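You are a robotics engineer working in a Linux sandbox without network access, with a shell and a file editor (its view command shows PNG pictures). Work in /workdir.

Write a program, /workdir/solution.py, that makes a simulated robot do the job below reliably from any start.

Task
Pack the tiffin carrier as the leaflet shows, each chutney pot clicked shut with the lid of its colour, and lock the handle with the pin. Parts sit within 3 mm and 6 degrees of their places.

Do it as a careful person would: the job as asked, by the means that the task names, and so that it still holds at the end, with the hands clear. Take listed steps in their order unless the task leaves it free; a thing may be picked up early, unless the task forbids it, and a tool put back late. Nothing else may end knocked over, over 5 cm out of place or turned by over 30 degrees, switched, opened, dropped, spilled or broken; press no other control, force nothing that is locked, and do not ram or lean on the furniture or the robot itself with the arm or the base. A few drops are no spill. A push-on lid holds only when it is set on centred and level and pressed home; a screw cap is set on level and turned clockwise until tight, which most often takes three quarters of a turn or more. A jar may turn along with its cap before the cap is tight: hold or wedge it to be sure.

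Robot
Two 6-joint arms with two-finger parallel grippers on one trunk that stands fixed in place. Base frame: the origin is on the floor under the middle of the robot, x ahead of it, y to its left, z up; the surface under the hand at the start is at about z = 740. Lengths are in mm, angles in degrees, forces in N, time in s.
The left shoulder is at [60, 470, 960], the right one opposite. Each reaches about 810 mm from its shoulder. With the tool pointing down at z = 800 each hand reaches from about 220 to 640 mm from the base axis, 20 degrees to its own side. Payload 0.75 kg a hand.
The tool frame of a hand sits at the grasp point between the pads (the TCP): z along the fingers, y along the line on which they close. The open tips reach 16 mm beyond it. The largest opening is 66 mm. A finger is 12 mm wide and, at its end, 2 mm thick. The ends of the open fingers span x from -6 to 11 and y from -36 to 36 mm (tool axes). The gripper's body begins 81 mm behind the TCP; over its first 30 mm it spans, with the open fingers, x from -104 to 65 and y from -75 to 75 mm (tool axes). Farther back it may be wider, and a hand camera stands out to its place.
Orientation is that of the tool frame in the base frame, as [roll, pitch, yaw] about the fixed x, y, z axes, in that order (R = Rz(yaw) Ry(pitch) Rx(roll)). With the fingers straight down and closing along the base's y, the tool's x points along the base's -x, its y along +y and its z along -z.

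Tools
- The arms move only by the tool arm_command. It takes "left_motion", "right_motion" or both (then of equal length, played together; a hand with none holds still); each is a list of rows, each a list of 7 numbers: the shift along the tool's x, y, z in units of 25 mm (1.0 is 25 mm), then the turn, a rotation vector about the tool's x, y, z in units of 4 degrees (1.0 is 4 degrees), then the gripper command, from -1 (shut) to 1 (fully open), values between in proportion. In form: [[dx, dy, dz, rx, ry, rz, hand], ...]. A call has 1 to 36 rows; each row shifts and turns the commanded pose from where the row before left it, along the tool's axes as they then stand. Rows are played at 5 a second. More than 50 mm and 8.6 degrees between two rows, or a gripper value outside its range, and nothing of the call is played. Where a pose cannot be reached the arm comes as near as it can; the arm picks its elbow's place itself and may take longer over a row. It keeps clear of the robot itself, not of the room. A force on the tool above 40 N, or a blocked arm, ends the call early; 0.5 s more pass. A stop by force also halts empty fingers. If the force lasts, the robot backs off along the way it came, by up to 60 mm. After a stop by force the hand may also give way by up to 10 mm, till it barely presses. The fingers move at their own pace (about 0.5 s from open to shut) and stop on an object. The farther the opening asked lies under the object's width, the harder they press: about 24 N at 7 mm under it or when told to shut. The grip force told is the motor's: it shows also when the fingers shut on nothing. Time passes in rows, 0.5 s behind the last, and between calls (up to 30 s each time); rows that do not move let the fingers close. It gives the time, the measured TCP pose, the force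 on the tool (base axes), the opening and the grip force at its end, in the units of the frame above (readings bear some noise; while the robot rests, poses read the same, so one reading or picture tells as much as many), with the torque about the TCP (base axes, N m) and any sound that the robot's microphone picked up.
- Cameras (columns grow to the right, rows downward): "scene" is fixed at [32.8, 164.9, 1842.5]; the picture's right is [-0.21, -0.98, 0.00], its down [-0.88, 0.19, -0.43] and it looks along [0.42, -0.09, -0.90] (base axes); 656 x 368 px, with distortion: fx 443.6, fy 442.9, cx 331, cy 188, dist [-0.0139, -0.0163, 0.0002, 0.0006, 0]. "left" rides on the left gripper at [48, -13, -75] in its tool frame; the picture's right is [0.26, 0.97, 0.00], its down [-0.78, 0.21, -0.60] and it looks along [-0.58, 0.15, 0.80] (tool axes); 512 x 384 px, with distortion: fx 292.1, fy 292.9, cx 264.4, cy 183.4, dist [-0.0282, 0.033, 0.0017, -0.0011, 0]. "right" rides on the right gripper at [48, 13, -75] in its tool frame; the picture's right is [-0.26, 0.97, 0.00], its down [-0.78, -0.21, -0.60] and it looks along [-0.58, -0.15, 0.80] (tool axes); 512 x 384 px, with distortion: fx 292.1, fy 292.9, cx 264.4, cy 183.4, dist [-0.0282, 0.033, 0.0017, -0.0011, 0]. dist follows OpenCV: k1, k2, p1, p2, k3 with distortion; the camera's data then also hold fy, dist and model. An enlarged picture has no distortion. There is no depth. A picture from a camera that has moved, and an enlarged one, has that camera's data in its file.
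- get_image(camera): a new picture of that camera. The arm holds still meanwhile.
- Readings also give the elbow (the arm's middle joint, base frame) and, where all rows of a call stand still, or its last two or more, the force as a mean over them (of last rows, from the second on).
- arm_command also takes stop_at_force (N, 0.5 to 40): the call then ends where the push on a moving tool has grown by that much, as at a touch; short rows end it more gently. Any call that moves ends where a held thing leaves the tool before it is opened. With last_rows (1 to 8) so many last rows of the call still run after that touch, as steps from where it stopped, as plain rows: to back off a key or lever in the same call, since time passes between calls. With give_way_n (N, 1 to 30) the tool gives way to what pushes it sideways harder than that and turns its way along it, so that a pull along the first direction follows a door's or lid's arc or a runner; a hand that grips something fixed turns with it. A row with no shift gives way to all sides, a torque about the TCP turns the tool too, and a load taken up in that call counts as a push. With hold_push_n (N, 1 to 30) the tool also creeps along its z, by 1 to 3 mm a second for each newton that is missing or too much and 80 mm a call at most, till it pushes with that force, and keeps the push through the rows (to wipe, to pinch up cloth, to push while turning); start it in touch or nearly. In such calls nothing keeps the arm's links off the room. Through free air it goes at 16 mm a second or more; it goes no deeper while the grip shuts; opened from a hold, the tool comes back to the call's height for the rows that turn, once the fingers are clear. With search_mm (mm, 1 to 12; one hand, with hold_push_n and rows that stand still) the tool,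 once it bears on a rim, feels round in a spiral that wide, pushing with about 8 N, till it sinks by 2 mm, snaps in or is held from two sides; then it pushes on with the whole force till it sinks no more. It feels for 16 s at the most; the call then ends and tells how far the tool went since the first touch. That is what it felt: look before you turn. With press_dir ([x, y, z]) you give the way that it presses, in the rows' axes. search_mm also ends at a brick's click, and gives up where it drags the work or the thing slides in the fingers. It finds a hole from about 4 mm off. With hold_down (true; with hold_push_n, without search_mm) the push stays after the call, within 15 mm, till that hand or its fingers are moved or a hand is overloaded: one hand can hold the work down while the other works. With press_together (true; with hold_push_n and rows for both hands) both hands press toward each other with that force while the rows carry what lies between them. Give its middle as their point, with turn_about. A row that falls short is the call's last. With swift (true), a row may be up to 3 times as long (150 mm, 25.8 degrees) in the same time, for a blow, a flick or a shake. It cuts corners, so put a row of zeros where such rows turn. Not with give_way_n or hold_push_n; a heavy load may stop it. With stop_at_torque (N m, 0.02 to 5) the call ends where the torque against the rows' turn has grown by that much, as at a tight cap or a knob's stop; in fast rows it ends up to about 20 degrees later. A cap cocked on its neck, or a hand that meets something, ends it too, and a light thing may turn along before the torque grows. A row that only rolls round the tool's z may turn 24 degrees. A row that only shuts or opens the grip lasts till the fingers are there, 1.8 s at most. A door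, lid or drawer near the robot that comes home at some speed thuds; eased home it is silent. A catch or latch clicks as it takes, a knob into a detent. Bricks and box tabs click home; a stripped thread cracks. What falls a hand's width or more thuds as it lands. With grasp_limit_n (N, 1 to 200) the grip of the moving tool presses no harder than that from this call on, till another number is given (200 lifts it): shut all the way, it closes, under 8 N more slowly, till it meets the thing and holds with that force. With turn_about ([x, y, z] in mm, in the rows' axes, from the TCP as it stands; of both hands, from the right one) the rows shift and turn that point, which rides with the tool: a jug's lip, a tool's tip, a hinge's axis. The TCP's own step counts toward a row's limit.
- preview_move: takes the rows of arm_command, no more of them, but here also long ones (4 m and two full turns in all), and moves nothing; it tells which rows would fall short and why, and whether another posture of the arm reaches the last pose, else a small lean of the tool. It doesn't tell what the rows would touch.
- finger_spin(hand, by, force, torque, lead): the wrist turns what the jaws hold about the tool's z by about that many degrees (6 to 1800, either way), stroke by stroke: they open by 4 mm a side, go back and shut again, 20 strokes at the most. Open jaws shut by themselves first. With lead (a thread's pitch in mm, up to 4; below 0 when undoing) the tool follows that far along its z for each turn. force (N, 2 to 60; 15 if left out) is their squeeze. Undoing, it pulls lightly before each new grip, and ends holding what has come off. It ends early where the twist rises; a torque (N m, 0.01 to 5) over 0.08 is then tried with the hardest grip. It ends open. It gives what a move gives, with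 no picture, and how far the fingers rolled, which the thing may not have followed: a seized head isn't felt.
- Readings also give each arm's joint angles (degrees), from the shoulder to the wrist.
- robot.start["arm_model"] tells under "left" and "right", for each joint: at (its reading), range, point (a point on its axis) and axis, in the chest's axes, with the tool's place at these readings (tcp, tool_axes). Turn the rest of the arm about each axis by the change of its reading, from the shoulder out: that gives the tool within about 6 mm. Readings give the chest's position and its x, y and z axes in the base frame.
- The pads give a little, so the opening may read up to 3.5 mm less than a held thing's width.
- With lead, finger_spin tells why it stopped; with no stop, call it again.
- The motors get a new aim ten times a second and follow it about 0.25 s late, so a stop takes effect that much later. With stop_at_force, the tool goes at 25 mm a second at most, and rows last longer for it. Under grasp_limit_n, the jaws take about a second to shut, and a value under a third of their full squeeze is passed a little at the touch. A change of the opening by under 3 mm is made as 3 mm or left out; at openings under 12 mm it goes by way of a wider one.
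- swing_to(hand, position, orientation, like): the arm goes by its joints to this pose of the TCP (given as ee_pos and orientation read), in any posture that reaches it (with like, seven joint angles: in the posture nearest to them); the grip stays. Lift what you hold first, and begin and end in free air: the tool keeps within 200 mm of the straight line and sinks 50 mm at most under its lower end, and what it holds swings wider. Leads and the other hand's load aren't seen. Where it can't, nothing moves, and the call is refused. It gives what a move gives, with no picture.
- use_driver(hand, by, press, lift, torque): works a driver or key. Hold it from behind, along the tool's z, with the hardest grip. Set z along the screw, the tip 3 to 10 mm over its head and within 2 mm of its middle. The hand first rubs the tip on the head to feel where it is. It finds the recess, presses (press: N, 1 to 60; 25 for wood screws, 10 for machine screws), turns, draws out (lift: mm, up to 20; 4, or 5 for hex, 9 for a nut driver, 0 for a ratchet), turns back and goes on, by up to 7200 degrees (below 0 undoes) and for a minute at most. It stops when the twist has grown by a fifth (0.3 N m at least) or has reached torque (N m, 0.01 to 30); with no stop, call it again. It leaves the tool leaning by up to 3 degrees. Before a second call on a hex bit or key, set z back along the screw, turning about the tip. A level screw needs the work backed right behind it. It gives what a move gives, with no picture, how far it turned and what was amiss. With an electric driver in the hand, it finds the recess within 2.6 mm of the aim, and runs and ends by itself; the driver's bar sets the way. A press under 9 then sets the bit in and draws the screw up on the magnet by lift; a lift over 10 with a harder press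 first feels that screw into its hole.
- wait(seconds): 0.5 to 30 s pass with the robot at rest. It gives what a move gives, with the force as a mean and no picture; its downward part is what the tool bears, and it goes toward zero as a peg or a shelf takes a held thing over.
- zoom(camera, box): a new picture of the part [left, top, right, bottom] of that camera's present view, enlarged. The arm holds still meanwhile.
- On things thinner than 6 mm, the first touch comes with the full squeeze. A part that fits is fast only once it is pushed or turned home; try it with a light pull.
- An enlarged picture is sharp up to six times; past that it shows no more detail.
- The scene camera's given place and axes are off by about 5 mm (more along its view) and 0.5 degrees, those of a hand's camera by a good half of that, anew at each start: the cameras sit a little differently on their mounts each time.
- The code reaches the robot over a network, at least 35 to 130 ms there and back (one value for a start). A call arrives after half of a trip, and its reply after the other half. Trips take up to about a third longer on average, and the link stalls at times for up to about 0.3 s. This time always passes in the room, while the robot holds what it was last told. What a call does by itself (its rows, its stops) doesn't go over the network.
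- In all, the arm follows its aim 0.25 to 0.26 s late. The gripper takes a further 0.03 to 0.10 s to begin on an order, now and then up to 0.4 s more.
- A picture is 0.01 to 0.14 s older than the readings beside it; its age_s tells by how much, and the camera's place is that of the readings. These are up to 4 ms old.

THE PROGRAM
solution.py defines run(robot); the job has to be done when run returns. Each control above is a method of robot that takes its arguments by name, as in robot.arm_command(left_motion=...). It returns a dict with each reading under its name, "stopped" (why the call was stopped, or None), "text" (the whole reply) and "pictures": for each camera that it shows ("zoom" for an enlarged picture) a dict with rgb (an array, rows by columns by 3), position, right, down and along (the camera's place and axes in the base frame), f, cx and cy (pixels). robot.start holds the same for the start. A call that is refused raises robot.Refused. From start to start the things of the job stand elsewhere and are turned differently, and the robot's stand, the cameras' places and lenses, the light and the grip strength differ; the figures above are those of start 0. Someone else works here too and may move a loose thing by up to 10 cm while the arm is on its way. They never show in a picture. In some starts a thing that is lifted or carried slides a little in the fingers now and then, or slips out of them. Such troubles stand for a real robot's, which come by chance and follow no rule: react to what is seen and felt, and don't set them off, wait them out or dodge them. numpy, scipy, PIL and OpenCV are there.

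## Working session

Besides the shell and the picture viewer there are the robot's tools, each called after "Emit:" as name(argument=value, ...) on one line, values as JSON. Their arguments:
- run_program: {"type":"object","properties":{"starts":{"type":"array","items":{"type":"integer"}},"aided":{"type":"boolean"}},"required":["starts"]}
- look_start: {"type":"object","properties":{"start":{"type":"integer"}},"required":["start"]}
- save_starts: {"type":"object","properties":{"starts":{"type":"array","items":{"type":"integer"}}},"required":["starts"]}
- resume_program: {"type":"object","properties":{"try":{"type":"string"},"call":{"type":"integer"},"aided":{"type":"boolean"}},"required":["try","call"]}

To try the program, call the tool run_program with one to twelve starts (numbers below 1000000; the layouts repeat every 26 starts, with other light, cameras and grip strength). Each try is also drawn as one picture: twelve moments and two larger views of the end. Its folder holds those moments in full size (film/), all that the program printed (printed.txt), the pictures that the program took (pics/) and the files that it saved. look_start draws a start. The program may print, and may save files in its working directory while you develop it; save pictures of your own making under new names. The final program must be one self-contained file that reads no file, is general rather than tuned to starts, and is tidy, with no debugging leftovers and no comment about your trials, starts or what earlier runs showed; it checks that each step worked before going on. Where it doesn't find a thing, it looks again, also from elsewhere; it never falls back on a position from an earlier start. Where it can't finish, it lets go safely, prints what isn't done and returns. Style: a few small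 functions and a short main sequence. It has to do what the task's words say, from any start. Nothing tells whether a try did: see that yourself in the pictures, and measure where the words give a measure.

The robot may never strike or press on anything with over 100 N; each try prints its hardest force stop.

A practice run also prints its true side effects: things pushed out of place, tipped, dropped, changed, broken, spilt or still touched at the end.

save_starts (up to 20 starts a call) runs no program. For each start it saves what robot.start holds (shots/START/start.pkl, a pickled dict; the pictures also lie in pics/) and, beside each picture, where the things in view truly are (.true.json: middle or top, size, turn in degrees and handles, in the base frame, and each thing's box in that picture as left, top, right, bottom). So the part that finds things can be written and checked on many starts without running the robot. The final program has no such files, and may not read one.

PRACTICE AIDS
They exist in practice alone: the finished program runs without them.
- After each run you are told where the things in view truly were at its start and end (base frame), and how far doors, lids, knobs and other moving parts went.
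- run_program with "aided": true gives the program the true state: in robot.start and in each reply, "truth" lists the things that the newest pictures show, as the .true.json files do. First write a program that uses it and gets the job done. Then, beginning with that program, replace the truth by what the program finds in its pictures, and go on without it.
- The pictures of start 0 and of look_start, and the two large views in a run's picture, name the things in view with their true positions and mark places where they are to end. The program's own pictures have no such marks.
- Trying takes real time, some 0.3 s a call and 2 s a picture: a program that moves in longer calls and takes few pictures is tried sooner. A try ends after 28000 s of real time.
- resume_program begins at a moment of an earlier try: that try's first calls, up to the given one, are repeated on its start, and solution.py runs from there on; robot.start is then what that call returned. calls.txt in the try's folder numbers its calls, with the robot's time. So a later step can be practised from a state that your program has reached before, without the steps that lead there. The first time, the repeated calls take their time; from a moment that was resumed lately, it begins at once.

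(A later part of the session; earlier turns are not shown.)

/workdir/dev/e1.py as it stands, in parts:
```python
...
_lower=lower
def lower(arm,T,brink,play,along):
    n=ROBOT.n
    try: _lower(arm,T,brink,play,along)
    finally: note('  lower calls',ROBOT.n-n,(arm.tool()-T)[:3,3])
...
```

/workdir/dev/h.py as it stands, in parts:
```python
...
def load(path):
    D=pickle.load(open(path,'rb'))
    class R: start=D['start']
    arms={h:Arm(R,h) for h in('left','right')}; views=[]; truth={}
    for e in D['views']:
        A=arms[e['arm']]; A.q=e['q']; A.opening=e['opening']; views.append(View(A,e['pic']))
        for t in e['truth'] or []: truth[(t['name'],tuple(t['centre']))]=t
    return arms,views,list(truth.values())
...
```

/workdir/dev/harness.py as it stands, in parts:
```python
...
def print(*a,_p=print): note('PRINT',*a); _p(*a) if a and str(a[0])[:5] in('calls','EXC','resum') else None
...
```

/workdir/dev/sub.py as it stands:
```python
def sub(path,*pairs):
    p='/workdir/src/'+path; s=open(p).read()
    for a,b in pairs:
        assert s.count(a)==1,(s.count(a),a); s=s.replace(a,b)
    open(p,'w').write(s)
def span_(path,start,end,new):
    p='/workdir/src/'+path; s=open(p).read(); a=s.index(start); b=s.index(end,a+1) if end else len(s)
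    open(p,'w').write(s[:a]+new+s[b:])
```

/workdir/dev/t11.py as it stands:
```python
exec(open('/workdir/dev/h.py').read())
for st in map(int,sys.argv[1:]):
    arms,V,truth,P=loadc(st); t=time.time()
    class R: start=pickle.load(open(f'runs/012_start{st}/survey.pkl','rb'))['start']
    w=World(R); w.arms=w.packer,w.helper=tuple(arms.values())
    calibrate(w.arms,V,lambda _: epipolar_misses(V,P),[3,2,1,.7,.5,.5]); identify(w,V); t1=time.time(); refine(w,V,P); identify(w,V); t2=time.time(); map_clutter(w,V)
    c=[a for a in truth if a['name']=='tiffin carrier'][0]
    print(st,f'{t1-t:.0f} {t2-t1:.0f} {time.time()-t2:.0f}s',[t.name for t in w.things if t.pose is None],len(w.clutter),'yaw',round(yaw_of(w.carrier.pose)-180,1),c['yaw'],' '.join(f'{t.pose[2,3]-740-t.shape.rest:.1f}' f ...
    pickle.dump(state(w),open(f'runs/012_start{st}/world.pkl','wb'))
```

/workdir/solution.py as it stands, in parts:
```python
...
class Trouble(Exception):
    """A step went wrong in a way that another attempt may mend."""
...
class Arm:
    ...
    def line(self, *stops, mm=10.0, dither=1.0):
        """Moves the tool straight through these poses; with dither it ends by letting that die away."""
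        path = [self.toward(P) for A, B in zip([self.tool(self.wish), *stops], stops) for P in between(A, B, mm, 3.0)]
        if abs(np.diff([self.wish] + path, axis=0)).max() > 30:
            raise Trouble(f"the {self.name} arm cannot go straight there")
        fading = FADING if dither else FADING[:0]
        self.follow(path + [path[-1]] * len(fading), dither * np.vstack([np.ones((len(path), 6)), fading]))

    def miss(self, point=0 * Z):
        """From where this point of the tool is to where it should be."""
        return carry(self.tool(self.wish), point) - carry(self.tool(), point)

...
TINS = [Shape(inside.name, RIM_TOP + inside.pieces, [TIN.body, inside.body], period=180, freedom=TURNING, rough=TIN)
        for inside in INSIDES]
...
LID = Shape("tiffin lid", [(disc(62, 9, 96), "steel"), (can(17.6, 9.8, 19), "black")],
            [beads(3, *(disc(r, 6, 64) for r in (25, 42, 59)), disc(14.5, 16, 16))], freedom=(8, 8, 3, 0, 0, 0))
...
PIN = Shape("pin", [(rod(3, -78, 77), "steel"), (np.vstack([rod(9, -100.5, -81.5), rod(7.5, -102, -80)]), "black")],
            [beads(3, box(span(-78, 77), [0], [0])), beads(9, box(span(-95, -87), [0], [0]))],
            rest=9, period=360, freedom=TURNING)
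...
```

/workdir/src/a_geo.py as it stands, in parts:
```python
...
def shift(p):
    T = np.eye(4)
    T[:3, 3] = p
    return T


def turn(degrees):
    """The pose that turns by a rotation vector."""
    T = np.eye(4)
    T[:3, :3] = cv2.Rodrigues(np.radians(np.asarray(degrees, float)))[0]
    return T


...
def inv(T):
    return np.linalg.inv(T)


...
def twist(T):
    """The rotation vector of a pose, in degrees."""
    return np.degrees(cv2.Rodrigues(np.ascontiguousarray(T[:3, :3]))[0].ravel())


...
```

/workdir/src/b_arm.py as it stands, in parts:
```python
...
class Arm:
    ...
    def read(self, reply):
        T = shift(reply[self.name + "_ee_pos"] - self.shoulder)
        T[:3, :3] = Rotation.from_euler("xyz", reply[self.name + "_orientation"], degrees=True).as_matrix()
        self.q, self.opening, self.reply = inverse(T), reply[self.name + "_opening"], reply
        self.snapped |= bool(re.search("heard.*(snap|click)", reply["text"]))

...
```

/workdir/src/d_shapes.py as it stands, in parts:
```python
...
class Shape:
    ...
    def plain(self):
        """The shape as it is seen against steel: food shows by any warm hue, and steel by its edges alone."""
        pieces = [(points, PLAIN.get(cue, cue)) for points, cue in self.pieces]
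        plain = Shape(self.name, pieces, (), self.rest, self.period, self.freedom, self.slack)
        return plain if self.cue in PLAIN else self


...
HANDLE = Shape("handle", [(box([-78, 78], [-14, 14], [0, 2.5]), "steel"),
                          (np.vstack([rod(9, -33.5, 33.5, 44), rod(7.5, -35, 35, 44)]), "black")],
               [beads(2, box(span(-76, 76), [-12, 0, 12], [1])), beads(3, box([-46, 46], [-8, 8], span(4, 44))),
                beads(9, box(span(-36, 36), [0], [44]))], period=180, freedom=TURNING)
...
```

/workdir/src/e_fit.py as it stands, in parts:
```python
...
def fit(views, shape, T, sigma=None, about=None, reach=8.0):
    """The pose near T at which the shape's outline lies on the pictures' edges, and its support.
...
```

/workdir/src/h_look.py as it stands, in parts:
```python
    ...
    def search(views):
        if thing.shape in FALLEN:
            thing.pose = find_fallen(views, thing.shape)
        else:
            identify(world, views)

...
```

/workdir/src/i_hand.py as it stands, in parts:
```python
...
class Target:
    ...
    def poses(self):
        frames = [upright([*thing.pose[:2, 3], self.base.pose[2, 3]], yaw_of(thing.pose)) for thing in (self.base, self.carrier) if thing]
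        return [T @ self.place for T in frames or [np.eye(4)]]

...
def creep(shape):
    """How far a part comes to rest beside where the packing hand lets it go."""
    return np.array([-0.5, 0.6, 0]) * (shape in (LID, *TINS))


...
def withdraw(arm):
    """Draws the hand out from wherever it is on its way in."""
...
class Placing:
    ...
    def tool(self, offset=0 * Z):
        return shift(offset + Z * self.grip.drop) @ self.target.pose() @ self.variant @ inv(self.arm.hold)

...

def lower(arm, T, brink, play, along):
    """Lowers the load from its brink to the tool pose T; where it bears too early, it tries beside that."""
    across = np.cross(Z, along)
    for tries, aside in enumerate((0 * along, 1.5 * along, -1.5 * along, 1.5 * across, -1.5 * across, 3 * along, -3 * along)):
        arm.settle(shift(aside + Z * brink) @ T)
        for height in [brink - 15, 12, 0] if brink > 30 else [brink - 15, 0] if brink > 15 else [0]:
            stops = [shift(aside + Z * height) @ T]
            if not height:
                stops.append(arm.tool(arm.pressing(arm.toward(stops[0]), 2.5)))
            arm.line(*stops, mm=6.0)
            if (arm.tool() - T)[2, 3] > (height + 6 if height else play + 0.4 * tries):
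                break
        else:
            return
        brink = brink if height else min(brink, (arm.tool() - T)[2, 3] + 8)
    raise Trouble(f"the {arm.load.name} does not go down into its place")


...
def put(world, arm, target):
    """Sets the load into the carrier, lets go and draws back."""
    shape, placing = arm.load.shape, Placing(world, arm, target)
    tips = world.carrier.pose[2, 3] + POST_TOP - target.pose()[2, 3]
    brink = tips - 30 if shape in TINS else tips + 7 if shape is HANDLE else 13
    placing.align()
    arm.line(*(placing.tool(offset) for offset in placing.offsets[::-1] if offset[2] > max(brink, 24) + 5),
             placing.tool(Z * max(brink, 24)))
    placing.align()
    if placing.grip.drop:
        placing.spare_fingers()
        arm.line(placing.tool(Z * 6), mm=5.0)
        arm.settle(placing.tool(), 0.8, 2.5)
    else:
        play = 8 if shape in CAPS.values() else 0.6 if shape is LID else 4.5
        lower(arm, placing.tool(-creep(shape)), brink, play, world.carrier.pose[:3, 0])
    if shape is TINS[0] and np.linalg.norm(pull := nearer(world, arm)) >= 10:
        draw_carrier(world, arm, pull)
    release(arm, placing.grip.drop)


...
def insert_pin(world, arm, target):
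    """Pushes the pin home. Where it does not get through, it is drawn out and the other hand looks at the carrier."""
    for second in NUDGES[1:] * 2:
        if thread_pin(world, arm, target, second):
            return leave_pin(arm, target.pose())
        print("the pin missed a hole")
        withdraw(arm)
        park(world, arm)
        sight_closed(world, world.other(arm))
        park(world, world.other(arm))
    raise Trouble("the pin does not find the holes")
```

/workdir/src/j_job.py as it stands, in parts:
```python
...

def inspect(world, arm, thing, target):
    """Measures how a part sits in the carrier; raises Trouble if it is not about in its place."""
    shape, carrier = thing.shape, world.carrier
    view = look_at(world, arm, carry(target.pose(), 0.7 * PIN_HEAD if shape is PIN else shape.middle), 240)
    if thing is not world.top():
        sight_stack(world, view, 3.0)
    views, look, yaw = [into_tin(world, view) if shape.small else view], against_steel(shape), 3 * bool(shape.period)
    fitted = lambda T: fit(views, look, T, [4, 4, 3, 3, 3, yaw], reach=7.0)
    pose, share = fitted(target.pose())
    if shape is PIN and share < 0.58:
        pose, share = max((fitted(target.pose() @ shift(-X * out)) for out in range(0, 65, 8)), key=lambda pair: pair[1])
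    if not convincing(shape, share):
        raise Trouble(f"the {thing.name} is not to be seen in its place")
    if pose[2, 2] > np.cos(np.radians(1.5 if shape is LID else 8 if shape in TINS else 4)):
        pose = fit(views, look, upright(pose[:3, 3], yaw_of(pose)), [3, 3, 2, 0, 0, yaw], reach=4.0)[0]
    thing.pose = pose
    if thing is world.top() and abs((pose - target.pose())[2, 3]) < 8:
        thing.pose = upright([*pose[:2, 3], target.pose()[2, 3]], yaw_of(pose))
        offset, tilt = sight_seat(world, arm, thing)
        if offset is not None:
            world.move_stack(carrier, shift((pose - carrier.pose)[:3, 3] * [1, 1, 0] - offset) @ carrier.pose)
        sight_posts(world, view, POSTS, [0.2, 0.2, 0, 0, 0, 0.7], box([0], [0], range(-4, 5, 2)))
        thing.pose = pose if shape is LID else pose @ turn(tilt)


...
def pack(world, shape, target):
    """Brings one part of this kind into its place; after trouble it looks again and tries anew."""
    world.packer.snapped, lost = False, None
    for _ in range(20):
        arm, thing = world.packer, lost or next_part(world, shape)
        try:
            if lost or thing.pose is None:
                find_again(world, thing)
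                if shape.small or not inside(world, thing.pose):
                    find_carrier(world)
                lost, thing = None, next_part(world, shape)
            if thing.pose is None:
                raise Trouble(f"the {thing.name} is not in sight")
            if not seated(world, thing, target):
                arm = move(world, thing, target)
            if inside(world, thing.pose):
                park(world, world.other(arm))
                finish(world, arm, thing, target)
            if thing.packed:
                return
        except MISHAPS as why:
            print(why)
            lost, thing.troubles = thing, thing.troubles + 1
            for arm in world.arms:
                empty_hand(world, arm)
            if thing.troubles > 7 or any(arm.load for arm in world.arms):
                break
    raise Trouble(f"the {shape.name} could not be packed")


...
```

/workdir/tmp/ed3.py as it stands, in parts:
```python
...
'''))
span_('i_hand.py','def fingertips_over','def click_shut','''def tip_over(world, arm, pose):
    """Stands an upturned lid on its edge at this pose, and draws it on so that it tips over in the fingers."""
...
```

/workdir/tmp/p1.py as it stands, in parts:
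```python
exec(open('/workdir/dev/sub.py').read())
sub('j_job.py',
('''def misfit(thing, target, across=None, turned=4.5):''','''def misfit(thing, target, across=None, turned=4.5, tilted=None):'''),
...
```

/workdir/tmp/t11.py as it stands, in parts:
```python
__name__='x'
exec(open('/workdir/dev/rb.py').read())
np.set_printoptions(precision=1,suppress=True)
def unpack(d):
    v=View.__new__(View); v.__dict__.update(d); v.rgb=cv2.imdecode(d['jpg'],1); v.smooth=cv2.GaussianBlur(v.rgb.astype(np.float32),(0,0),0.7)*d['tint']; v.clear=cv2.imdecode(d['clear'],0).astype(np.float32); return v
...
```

```bash
cd /workdir && for f in $(ls runs/0[34]*/notes.txt | tail -60); do awk -v f=${f:5:13} '/PLAN handle/{h=1; g=$6" "$7" "$8} /lower calls/&&h{print f,g,$0; h=0}' $f; done | cut -c1-120 | tail -45
cat > tmp/t12.py <<'P'
__name__='x'
exec(open('/workdir/dev/rb.py').read())
np.set_printoptions(precision=1,suppress=True)
src=open('tmp/t11.py').read(); exec(src[src.index('def unpack'):src.index('ims=[]')])
for r in sorted(glob.glob('runs/04*/log.pkl'))+sorted(glob.glob('runs/03[5-8]*/log.pkl'))[-14:]:
    F=pickle.load(open(r,'rb'))['fits']
    for f in [f for f in F if f['name']=='handle' and f['about'] is None and list(f['sigma'])==[4,4,3,3,3,3] and 'tint' in f['views'][0]][:5]:
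        v=unpack(f['views'][0]); out=[]
        for p in (0,-15,15,-8,8):
            T,s=fit([v],HANDLE.plain(),f['T0']@shift(Z*abs(p)/2.5)@turn(Y*p),[4,4,3,3,3,3],reach=7.0); out.append(f'{p}: {s:.2f} p{twist(inv(f["T0"])@T)[1]:.0f}')
        print(r[5:17],f['n'],' | '.join(out),flush=True)
P
timeout 100 python3 tmp/t12.py
```

```text
032_start130/ l0 t20 d0 [1014]   lower calls 10 [ 0.4 -0.2  0.3]
032_start131/ l-5 t10 d0 [1014]   lower calls 7 [ 0.1 -0.1 -1.1]
032_start132/ l5 t10 d0 [1080]   lower calls 5 [-0.9 -0.4 -0.9]
032_start133/ l-5 t0 d0 [924]   lower calls 4 [-0.5  0.1 -2.6]
032_start135/ l0 t10 d0 [988]   lower calls 6 [-0.4 -0.8 -1.1]
032_start136/ l-5 t10 d0 [1083]   lower calls 16 [-1.1 -1.4 -1.8]
032_start137/ l0 t10 d0 [1073]   lower calls 17 [ 1.6 -0.8 -3.1]
032_start138/ l-5 t10 d0 [878]   lower calls 9 [ 0.3  0.1 -2.6]
032_start139/ l5 t10 d0 [1026]   lower calls 37 [ 0.2 -2.1 -1.5]
035_start164/ l-5 t10 d0 [255]   lower calls 16 [-0.6 -1.1 -2.7]
035_start166/ l-5 t10 d0 [292]   lower calls 4 [-0.5  0.4 -2.2]
035_start171/ l-5 t10 d0 [239]   lower calls 7 [ 0.3  0.1 -3. ]
035_start172/ l-5 t0 d0 [247]   lower calls 15 [ 0.2 -0.9 -1.4]
035_start174/ l-5 t0 d0 [755]   lower calls 4 [ 0.2  0.7 -0.2]
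035_start178/ l-5 t10 d0 [284]   lower calls 4 [-0.3  0.2 -1.3]
036_start190/ l-5 t10 d0 [252]   lower calls 5 [ 0.1 -0.5 -1.5]
036_start192/ l-5 t10 d0 [271]   lower calls 17 [ 0.1 -1.3 -2.2]
036_start197/ l0 t10 d0 [239]   lower calls 5 [-0.7  0.6 -0.8]
036_start200/ l-5 t0 d0 [264]   lower calls 7 [-0.7  0.  -1.6]
042_start208/ l0 t20 d0 [332]   lower calls 41 [-1.8 -4.3 18.8]
042_start208/ l0 t20 d0 [416]   lower calls 34 [ -6.3 -13.3   4.5]
042_start214/ l-5 t10 d0 [304]   lower calls 6 [-0.6 -0.6 -2.9]
042_start216/ l-5 t10 d0 [294]   lower calls 11 [-0.4 -0.2 -2.7]
042_start228/ l0 t10 d0 [385]   lower calls 5 [-0.2 -1.4 -1.3]
042_start208 422 0: 0.67 p-2 | -15: 0.75 p-17 | 15: 0.45 p14 | -8: 0.73 p-10 | 8: 0.56 p5
042_start208 443 0: 0.66 p-2 | -15: 0.73 p-18 | 15: 0.53 p14 | -8: 0.74 p-10 | 8: 0.61 p6
042_start208 468 0: 0.58 p-2 | -15: 0.83 p-19 | 15: 0.52 p12 | -8: 0.80 p-12 | 8: 0.54 p7
042_start208 491 0: 0.68 p-1 | -15: 0.82 p-19 | 15: 0.57 p14 | -8: 0.83 p-12 | 8: 0.63 p8
042_start208 513 0: 0.64 p-2 | -15: 0.80 p-19 | 15: 0.55 p14 | -8: 0.72 p-11 | 8: 0.58 p7
042_start214 310 0: 0.89 p-1 | -15: 0.76 p-14 | 15: 0.66 p13 | -8: 0.84 p-7 | 8: 0.74 p7
042_start216 300 0: 0.85 p-1 | -15: 0.69 p-14 | 15: 0.64 p13 | -8: 0.78 p-6 | 8: 0.76 p6
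042_start228 391 0: 0.87 p1 | -15: 0.61 p-15 | 15: 0.66 p15 | -8: 0.76 p-6 | 8: 0.73 p8
035_start164 261 0: 0.84 p-1 | -15: 0.73 p-13 | 15: 0.68 p15 | -8: 0.82 p-6 | 8: 0.77 p7
035_start166 298 0: 0.83 p-2 | -15: 0.72 p-14 | 15: 0.61 p13 | -8: 0.80 p-6 | 8: 0.75 p7
035_start171 245 0: 0.82 p-2 | -15: 0.79 p-13 | 15: 0.69 p14 | -8: 0.83 p-6 | 8: 0.73 p7
035_start172 253 0: 0.90 p-1 | -15: 0.81 p-14 | 15: 0.68 p13 | -8: 0.85 p-6 | 8: 0.82 p7
035_start174 761 0: 0.89 p-1 | -15: 0.78 p-15 | 15: 0.61 p14 | -8: 0.82 p-6 | 8: 0.76 p7
035_start178 290 0: 0.86 p0 | -15: 0.63 p-14 | 15: 0.71 p13 | -8: 0.78 p-6 | 8: 0.79 p7
036_start190 258 0: 0.80 p-1 | -15: 0.59 p-14 | 15: 0.56 p14 | -8: 0.73 p-6 | 8: 0.69 p7
036_start192 277 0: 0.88 p-2 | -15: 0.83 p-14 | 15: 0.59 p13 | -8: 0.84 p-6 | 8: 0.72 p7
036_start197 245 0: 0.88 p-2 | -15: 0.79 p-14 | 15: 0.69 p14 | -8: 0.85 p-6 | 8: 0.77 p7
036_start200 270 0: 0.92 p-1 | -15: 0.75 p-12 | 15: 0.66 p14 | -8: 0.84 p-6 | 8: 0.77 p6
```

```bash
cd /workdir && for d in runs/04[01]_*; do echo $(basename $d) $(tail -1 $d/calls.txt | cut -c1-60) $(stat -c %y $d/calls.txt | cut -c12-19); done; python3 - <<'P'
import glob,re,numpy as np
v=[]
for f in glob.glob('/workdir/runs/0[34]*/notes.txt'):
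    L=open(f).read().split('\n')
    for a,b in zip(L,L[1:]):
        if 'lower calls' in a and 'jaws' in b:
            m=re.search(r'miss \[(.*?)\]',b); x=np.array(m.group(1).split(),float); v.append((round(float(np.hypot(*x[:2])),1),f[14:26],a[:50]))
print(len(v)); [print(x) for x in sorted(v)[-8:]]
P
sed -n 1,60p src/f_world.py | head -75
```

```text
040_start208 1167 3791.2 s arm_command 00:00:00
040_start209 930 2973.6 s arm_command 00:00:00
040_start211 385 1023.5 s arm_command 00:00:00
040_start213 1050 3380.3 s arm_command 00:00:00
040_start215 1091 3500.2 s arm_command 00:00:00
040_start217 1067 3456.7 s arm_command 00:00:00
040_start219 1139 3768.2 s arm_command 00:00:00
040_start222 1280 4010.8 s arm_command 00:00:00
040_start225 1129 3705.7 s arm_command 00:00:00
040_start228 1070 3480.2 s arm_command 00:00:00
041_start210 1169 3823.9 s arm_command 00:00:00
041_start211 1021 3319.1 s arm_command 00:00:00
041_start212 1221 4015.5 s arm_command 00:00:00
041_start214 1356 3534.4 s arm_command 00:00:00
041_start216 961 3067.2 s arm_command 00:00:00
041_start218 1085 3654.1 s arm_command 00:00:00
041_start220 1138 3687.0 s arm_command 00:00:00
041_start221 1183 3991.7 s arm_command 00:00:00
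041_start223 1012 3292.4 s arm_command 00:00:00
041_start227 1311 4415.8 s arm_command 00:00:00
041_start229 1054 3504.3 s arm_command 00:00:00
041_start237 948 3111.7 s arm_command 00:00:00
170
(3.6, '032_start134', '[1226]   lower calls 6 [ 1.  -0.9  6.9]')
(3.6, '032_start134', '[636]   lower calls 3 [ 1.9 -0.7  4.2]')
(3.6, '032_start137', '[435]   lower calls 4 [1.7 0.1 4.4]')
(3.8, '042_start214', '[212]   lower calls 9 [2.2 2.2 0.9]')
(3.9, '042_start228', '[289]   lower calls 5 [-2.  -2.7  1.1]')
(4.4, '035_start174', '[471]   lower calls 8 [ 0.2 -1.6  4.8]')
(7.0, '042_start213', '[136]   lower calls 9 [-5.2 -3.2  0.7]')
(11.9, '042_start208', '[416]   lower calls 34 [ -6.3 -13.3   4.5]')

# ---------------------------------------------------------------- the table and what is on it

SURVEY = [(-50, 25, 50, -10, 110, -100), (-10, 15, 95, -60, 90, -60), (-65, 10, 80, 10, 90, -50), (-65, 5, 90, 15, 85, -15),
          (-65, 10, 90, 50, 80, 50), (-65, 5, 105, 65, 45, 100), (-65, -5, 100, 35, 45, 115), (-55, 35, 55, 40, 95, 140),
          (-55, 35, 45, 50, 90, 135), (15, 25, 65, 15, 105, 130), (25, 0, 100, -5, 65, 100), (45, -20, 115, -15, 105, 65),
          (45, -10, 125, -55, 85, -20), (25, -10, 120, -60, 65, -30), (40, -5, 115, -60, 75, -80), (25, 25, 70, -55, 70, -110)]
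PARK = (20, -35, 120, 0, 90, 0)
AREA = (220, -480), (800, 720)
LEAFLET_SLOPE = 1.75
PLATFORM = beads(10, box(span(130, 208, 13), span(-640, 640, 13), [826]))
KIT = [CARRIER, *TINS, LID, HANDLE, PIN, *[LADDOO] * 4, *[ROLL] * 3, *[POTS["green"]] * 2, POTS["red"], *[CAPS["green"]] * 2, CAPS["red"]]


class Thing:
    """A part of the kit. Its pose is None while it is not found."""

    def __init__(self, shape):
        self.shape, self.name, self.pose, self.home = shape, shape.name, None, None
        self.packed, self.upturned, self.troubles, self.corrections = shape is CARRIER, False, 0, 0

    def body(self):
        return carry_beads(self.pose, self.shape.body)


class World:
    """Both arms, the parts of the kit, and everything else as spheres to keep clear of."""

    def __init__(self, robot):
        self.arms = self.packer, self.helper = Arm(robot, "left"), Arm(robot, "right")
        self.things = [Thing(shape) for shape in KIT]
        self.carrier, self.handle, self.clutter, self.ground = self.things[0], self.things[5], PLATFORM, np.zeros((0, 3))
        self.swerves, self.lookalikes = itertools.cycle([0, 0, 5, 5, -5, -5]), {}

    def other(self, arm):
        return self.helper if arm is self.packer else self.packer

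    def of(self, shape):
        return [thing for thing in self.things if thing.shape is shape]

    def obstacles(self, *but):
        return np.vstack([self.clutter] + [thing.body() for thing in self.things if thing not in but and thing.pose is not None])

    def taken(self):
        return [carry(thing.pose, thing.shape.middle) for thing in self.things if thing.pose is not None]

    def stack(self):
        """The carrier and all that lies in it."""
        held = [arm.load for arm in self.arms]
        return [thing for thing in self.things if thing not in held and inside(self, thing.pose)]

    def top(self):
        """The uppermost of the carrier, the tins in it and their lid."""
        return [thing for thing in self.stack() if thing in self.things[:5]][-1]

    def outside(self):
        """The shape by which the stack is known from above."""
        return COVERED if self.handle.packed else self.top().shape

    def move_stack(self, thing, pose):
```

```bash
cd /workdir && cat > tmp/p2.py <<'P'
exec(open('/workdir/dev/sub.py').read())
sub('f_world.py',
('''LEAFLET_SLOPE = 1.75
''','''LEAFLET_SLOPE = 1.75
PATIENCE_S = 5400
'''),
('''    def of(self, shape):
''','''    def overdue(self):
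        """Whether the job has taken so long that nothing is to be tried over again."""
        return max(arm.reply["time_s"] for arm in self.arms) > PATIENCE_S

    def of(self, shape):
'''))
sub('i_hand.py',
('''    return np.array([-0.5, 0.6, 0]) * (shape in (LID, *TINS))
''','''    return np.array([-0.5, 0.6, 0]) * (shape in (LID, HANDLE, *TINS))
'''),
('''def lower(arm, T, brink, play, along):
    """Lowers the load from its brink to the tool pose T; where it bears too early, it tries beside that."""
    across = np.cross(Z, along)
    for tries, aside in enumerate((0 * along, 1.5 * along, -1.5 * along, 1.5 * across, -1.5 * across, 3 * along, -3 * along)):
''','''ASIDES = np.array([0 * X, 1.5 * X, -1.5 * X, 1.5 * Y, -1.5 * Y, 3 * X, -3 * X])
SLOT_ASIDES = np.array([0 * X, -1.5 * X, 1.5 * X, -3 * X, 3 * X, -0.7 * X + 1.5 * Y, -2.2 * X, 0.7 * X - 1.5 * Y, -4.5 * X])


def lower(arm, T, brink, play, asides):
    """Lowers the load from its brink to the tool pose T; where it bears too early, it tries with these shifts."""
    for tries, aside in enumerate(asides):
'''),
('''            arm.line(*stops, mm=6.0)
            if (arm.tool() - T)[2, 3] >''','''            arm.line(*stops, mm=6.0)
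            if not height and np.linalg.norm(arm.miss()[:2]) > 6:
                raise Trouble(f"the {arm.load.name} jams on its way down")
            if (arm.tool() - T)[2, 3] >'''),
('''        lower(arm, placing.tool(-creep(shape)), brink, play, world.carrier.pose[:3, 0])
''','''        asides = (SLOT_ASIDES if shape is HANDLE else ASIDES) @ world.carrier.pose[:3, :3].T
        lower(arm, placing.tool(-creep(shape)), brink, play, asides)
'''),
('''        print("the pin missed a hole")
        withdraw(arm)
''','''        print("the pin missed a hole")
        if world.overdue():
            break
        withdraw(arm)
'''))
sub('j_job.py',
('''    if shape is PIN and share < 0.58:
        pose, share = max((fitted(target.pose() @ shift(-X * out)) for out in range(0, 65, 8)), key=lambda pair: pair[1])
''','''    if shape in AMISS and share < AMISS[shape][0]:
        pose, share = max((fitted(target.pose() @ T) for T in AMISS[shape][1]), key=lambda pair: pair[1])
'''),
('''def inspect(world, arm, thing, target):
''','''# Under this support, the pin may stick out and the handle may hang on one upright, in one of these poses.
AMISS = {PIN: (0.58, [shift(-X * out) for out in range(0, 65, 8)]),
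         HANDLE: (0.75, [shift(Z * abs(pitch) / 2.5) @ turn(Y * pitch) for pitch in (0, -15, 15)])}


def inspect(world, arm, thing, target):
'''),
('''            if thing.troubles > 7 or any(''','''            if thing.troubles > 7 or world.overdue() or any('''))
P
python3 tmp/p2.py && sed -i 's/def lower(arm,T,brink,play,along)/def lower(arm,T,brink,play,along)/' dev/e1.py && cat src/[a-y]_*.py > solution.py && python3 -m py_compile solution.py && diff bak/final_e.py solution.py; grep -n "time_s" dev/mock.py | head -3; (timeout 200 python3 dev/mock.py 3 0.0 > tmp/m1.txt 2>&1 & timeout 200 python3 dev/mock.py 5 0.02 1 > tmp/m2.txt 2>&1; wait); tail -5 tmp/m1.txt; tail -8 tmp/m2.txt
```

```text
728a729
> PATIENCE_S = 5400
755a757,760
>     def overdue(self):
>         """Whether the job has taken so long that nothing is to be tried over again."""
>         return max(arm.reply["time_s"] for arm in self.arms) > PATIENCE_S
> 
1524c1529
<     return np.array([-0.5, 0.6, 0]) * (shape in (LID, *TINS))
---
>     return np.array([-0.5, 0.6, 0]) * (shape in (LID, HANDLE, *TINS))
1630,1633c1635,1641
< def lower(arm, T, brink, play, along):
<     """Lowers the load from its brink to the tool pose T; where it bears too early, it tries beside that."""
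<     across = np.cross(Z, along)
<     for tries, aside in enumerate((0 * along, 1.5 * along, -1.5 * along, 1.5 * across, -1.5 * across, 3 * along, -3 * along)):
---
> ASIDES = np.array([0 * X, 1.5 * X, -1.5 * X, 1.5 * Y, -1.5 * Y, 3 * X, -3 * X])
> SLOT_ASIDES = np.array([0 * X, -1.5 * X, 1.5 * X, -3 * X, 3 * X, -0.7 * X + 1.5 * Y, -2.2 * X, 0.7 * X - 1.5 * Y, -4.5 * X])
> 
> 
> def lower(arm, T, brink, play, asides):
>     """Lowers the load from its brink to the tool pose T; where it bears too early, it tries with these shifts."""
>     for tries, aside in enumerate(asides):
1639a1648,1649
>             if not height and np.linalg.norm(arm.miss()[:2]) > 6:
>                 raise Trouble(f"the {arm.load.name} jams on its way down")
1694c1704,1705
<         lower(arm, placing.tool(-creep(shape)), brink, play, world.carrier.pose[:3, 0])
---
>         asides = (SLOT_ASIDES if shape is HANDLE else ASIDES) @ world.carrier.pose[:3, :3].T
>         lower(arm, placing.tool(-creep(shape)), brink, play, asides)
1817a1829,1830
>         if world.overdue():
>             break
1847c1860
< def misfit(thing, target, across=None, turned=4.5):
---
> def misfit(thing, target, across=None, turned=4.5, tilted=None):
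1851c1864
<     tilted = np.inf if shape in (ROLL, LADDOO, PIN) else 1.5 if shape in (LID, *TINS) else 4.5
---
>     tilted = tilted or (np.inf if shape in (ROLL, LADDOO, PIN) else 1.5 if shape in (LID, *TINS) else 4.5)
1864a1878,1882
> # Under this support, the pin may stick out and the handle may hang on one upright, in one of these poses.
> AMISS = {PIN: (0.58, [shift(-X * out) for out in range(0, 65, 8)]),
>          HANDLE: (0.75, [shift(Z * abs(pitch) / 2.5) @ turn(Y * pitch) for pitch in (0, -15, 15)])}
> 
> 
1874,1875c1892,1893
<     if shape is PIN and share < 0.58:
<         pose, share = max((fitted(target.pose() @ shift(-X * out)) for out in range(0, 65, 8)), key=lambda pair: pair[1])
---
>     if shape in AMISS and share < AMISS[shape][0]:
>         pose, share = max((fitted(target.pose() @ T) for T in AMISS[shape][1]), key=lambda pair: pair[1])
1919c1937,1940
<     """Makes the next move of a thing: into its place, or to where it can be taken better. Gives the arm to look with."""
---
>     """Makes the next move of a thing: into its place, or to where it can be taken better. Gives the arm to look with.
> 
>     A tin that rides on the rim beneath it is first slid toward its low side, so that it drops in.
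>     """
1922,1923c1943,1945
<     slight = misfit(thing, target, 9, 3 if shape is PIN else 10) < 1 and shape not in (*POTS.values(), *CAPS.values())
<     aside = (thing.pose - goal)[:3, 3] * [1, 1, 0]
---
>     riding = shape in TINS and thing.corrections < 3
>     slight = misfit(thing, target, 9, 3 if shape is PIN else 10, 6 * riding) < 1 and shape not in (*POTS.values(), *CAPS.values())
>     aside = ((thing.pose - goal)[:3, 3] - 30 * riding * thing.pose[:3, 2]) * [1, 1, 0]
2001c2023
<             if thing.troubles > 7 or any(arm.load for arm in world.arms):
---
>             if thing.troubles > 7 or world.overdue() or any(arm.load for arm in world.arms):
TIGHT ROUTE -5.2 left red pot [15, 30] approach __init__
TIGHT ROUTE -4.6 left green lid [22, 15] approach __init__
The carrier is packed and its handle is locked.
772 calls 2149.9 s 127.74621939659119
TIGHT ROUTE -3.6 left cheela roll [14, 30] approach __init__
the red pot is not where it was
the laddoo is not where it was
The carrier is packed and its handle is locked.
893 calls 2461.1 s 140.63992357254028
```

```bash
cd /workdir && cp solution.py bak/final_f.py && rm -rf bak/src_044 && cp -r src bak/src_044 && grep -nE "open\(|pickle|DEV|import " solution.py
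```

```text
7:import copy
8:import functools
9:import itertools
10:import re
12:import cv2
13:import numpy as np
14:from scipy import ndimage
15:from scipy.optimize import linear_sum_assignment
16:from scipy.spatial import ConvexHull, cKDTree
17:from scipy.spatial.transform import Rotation
```

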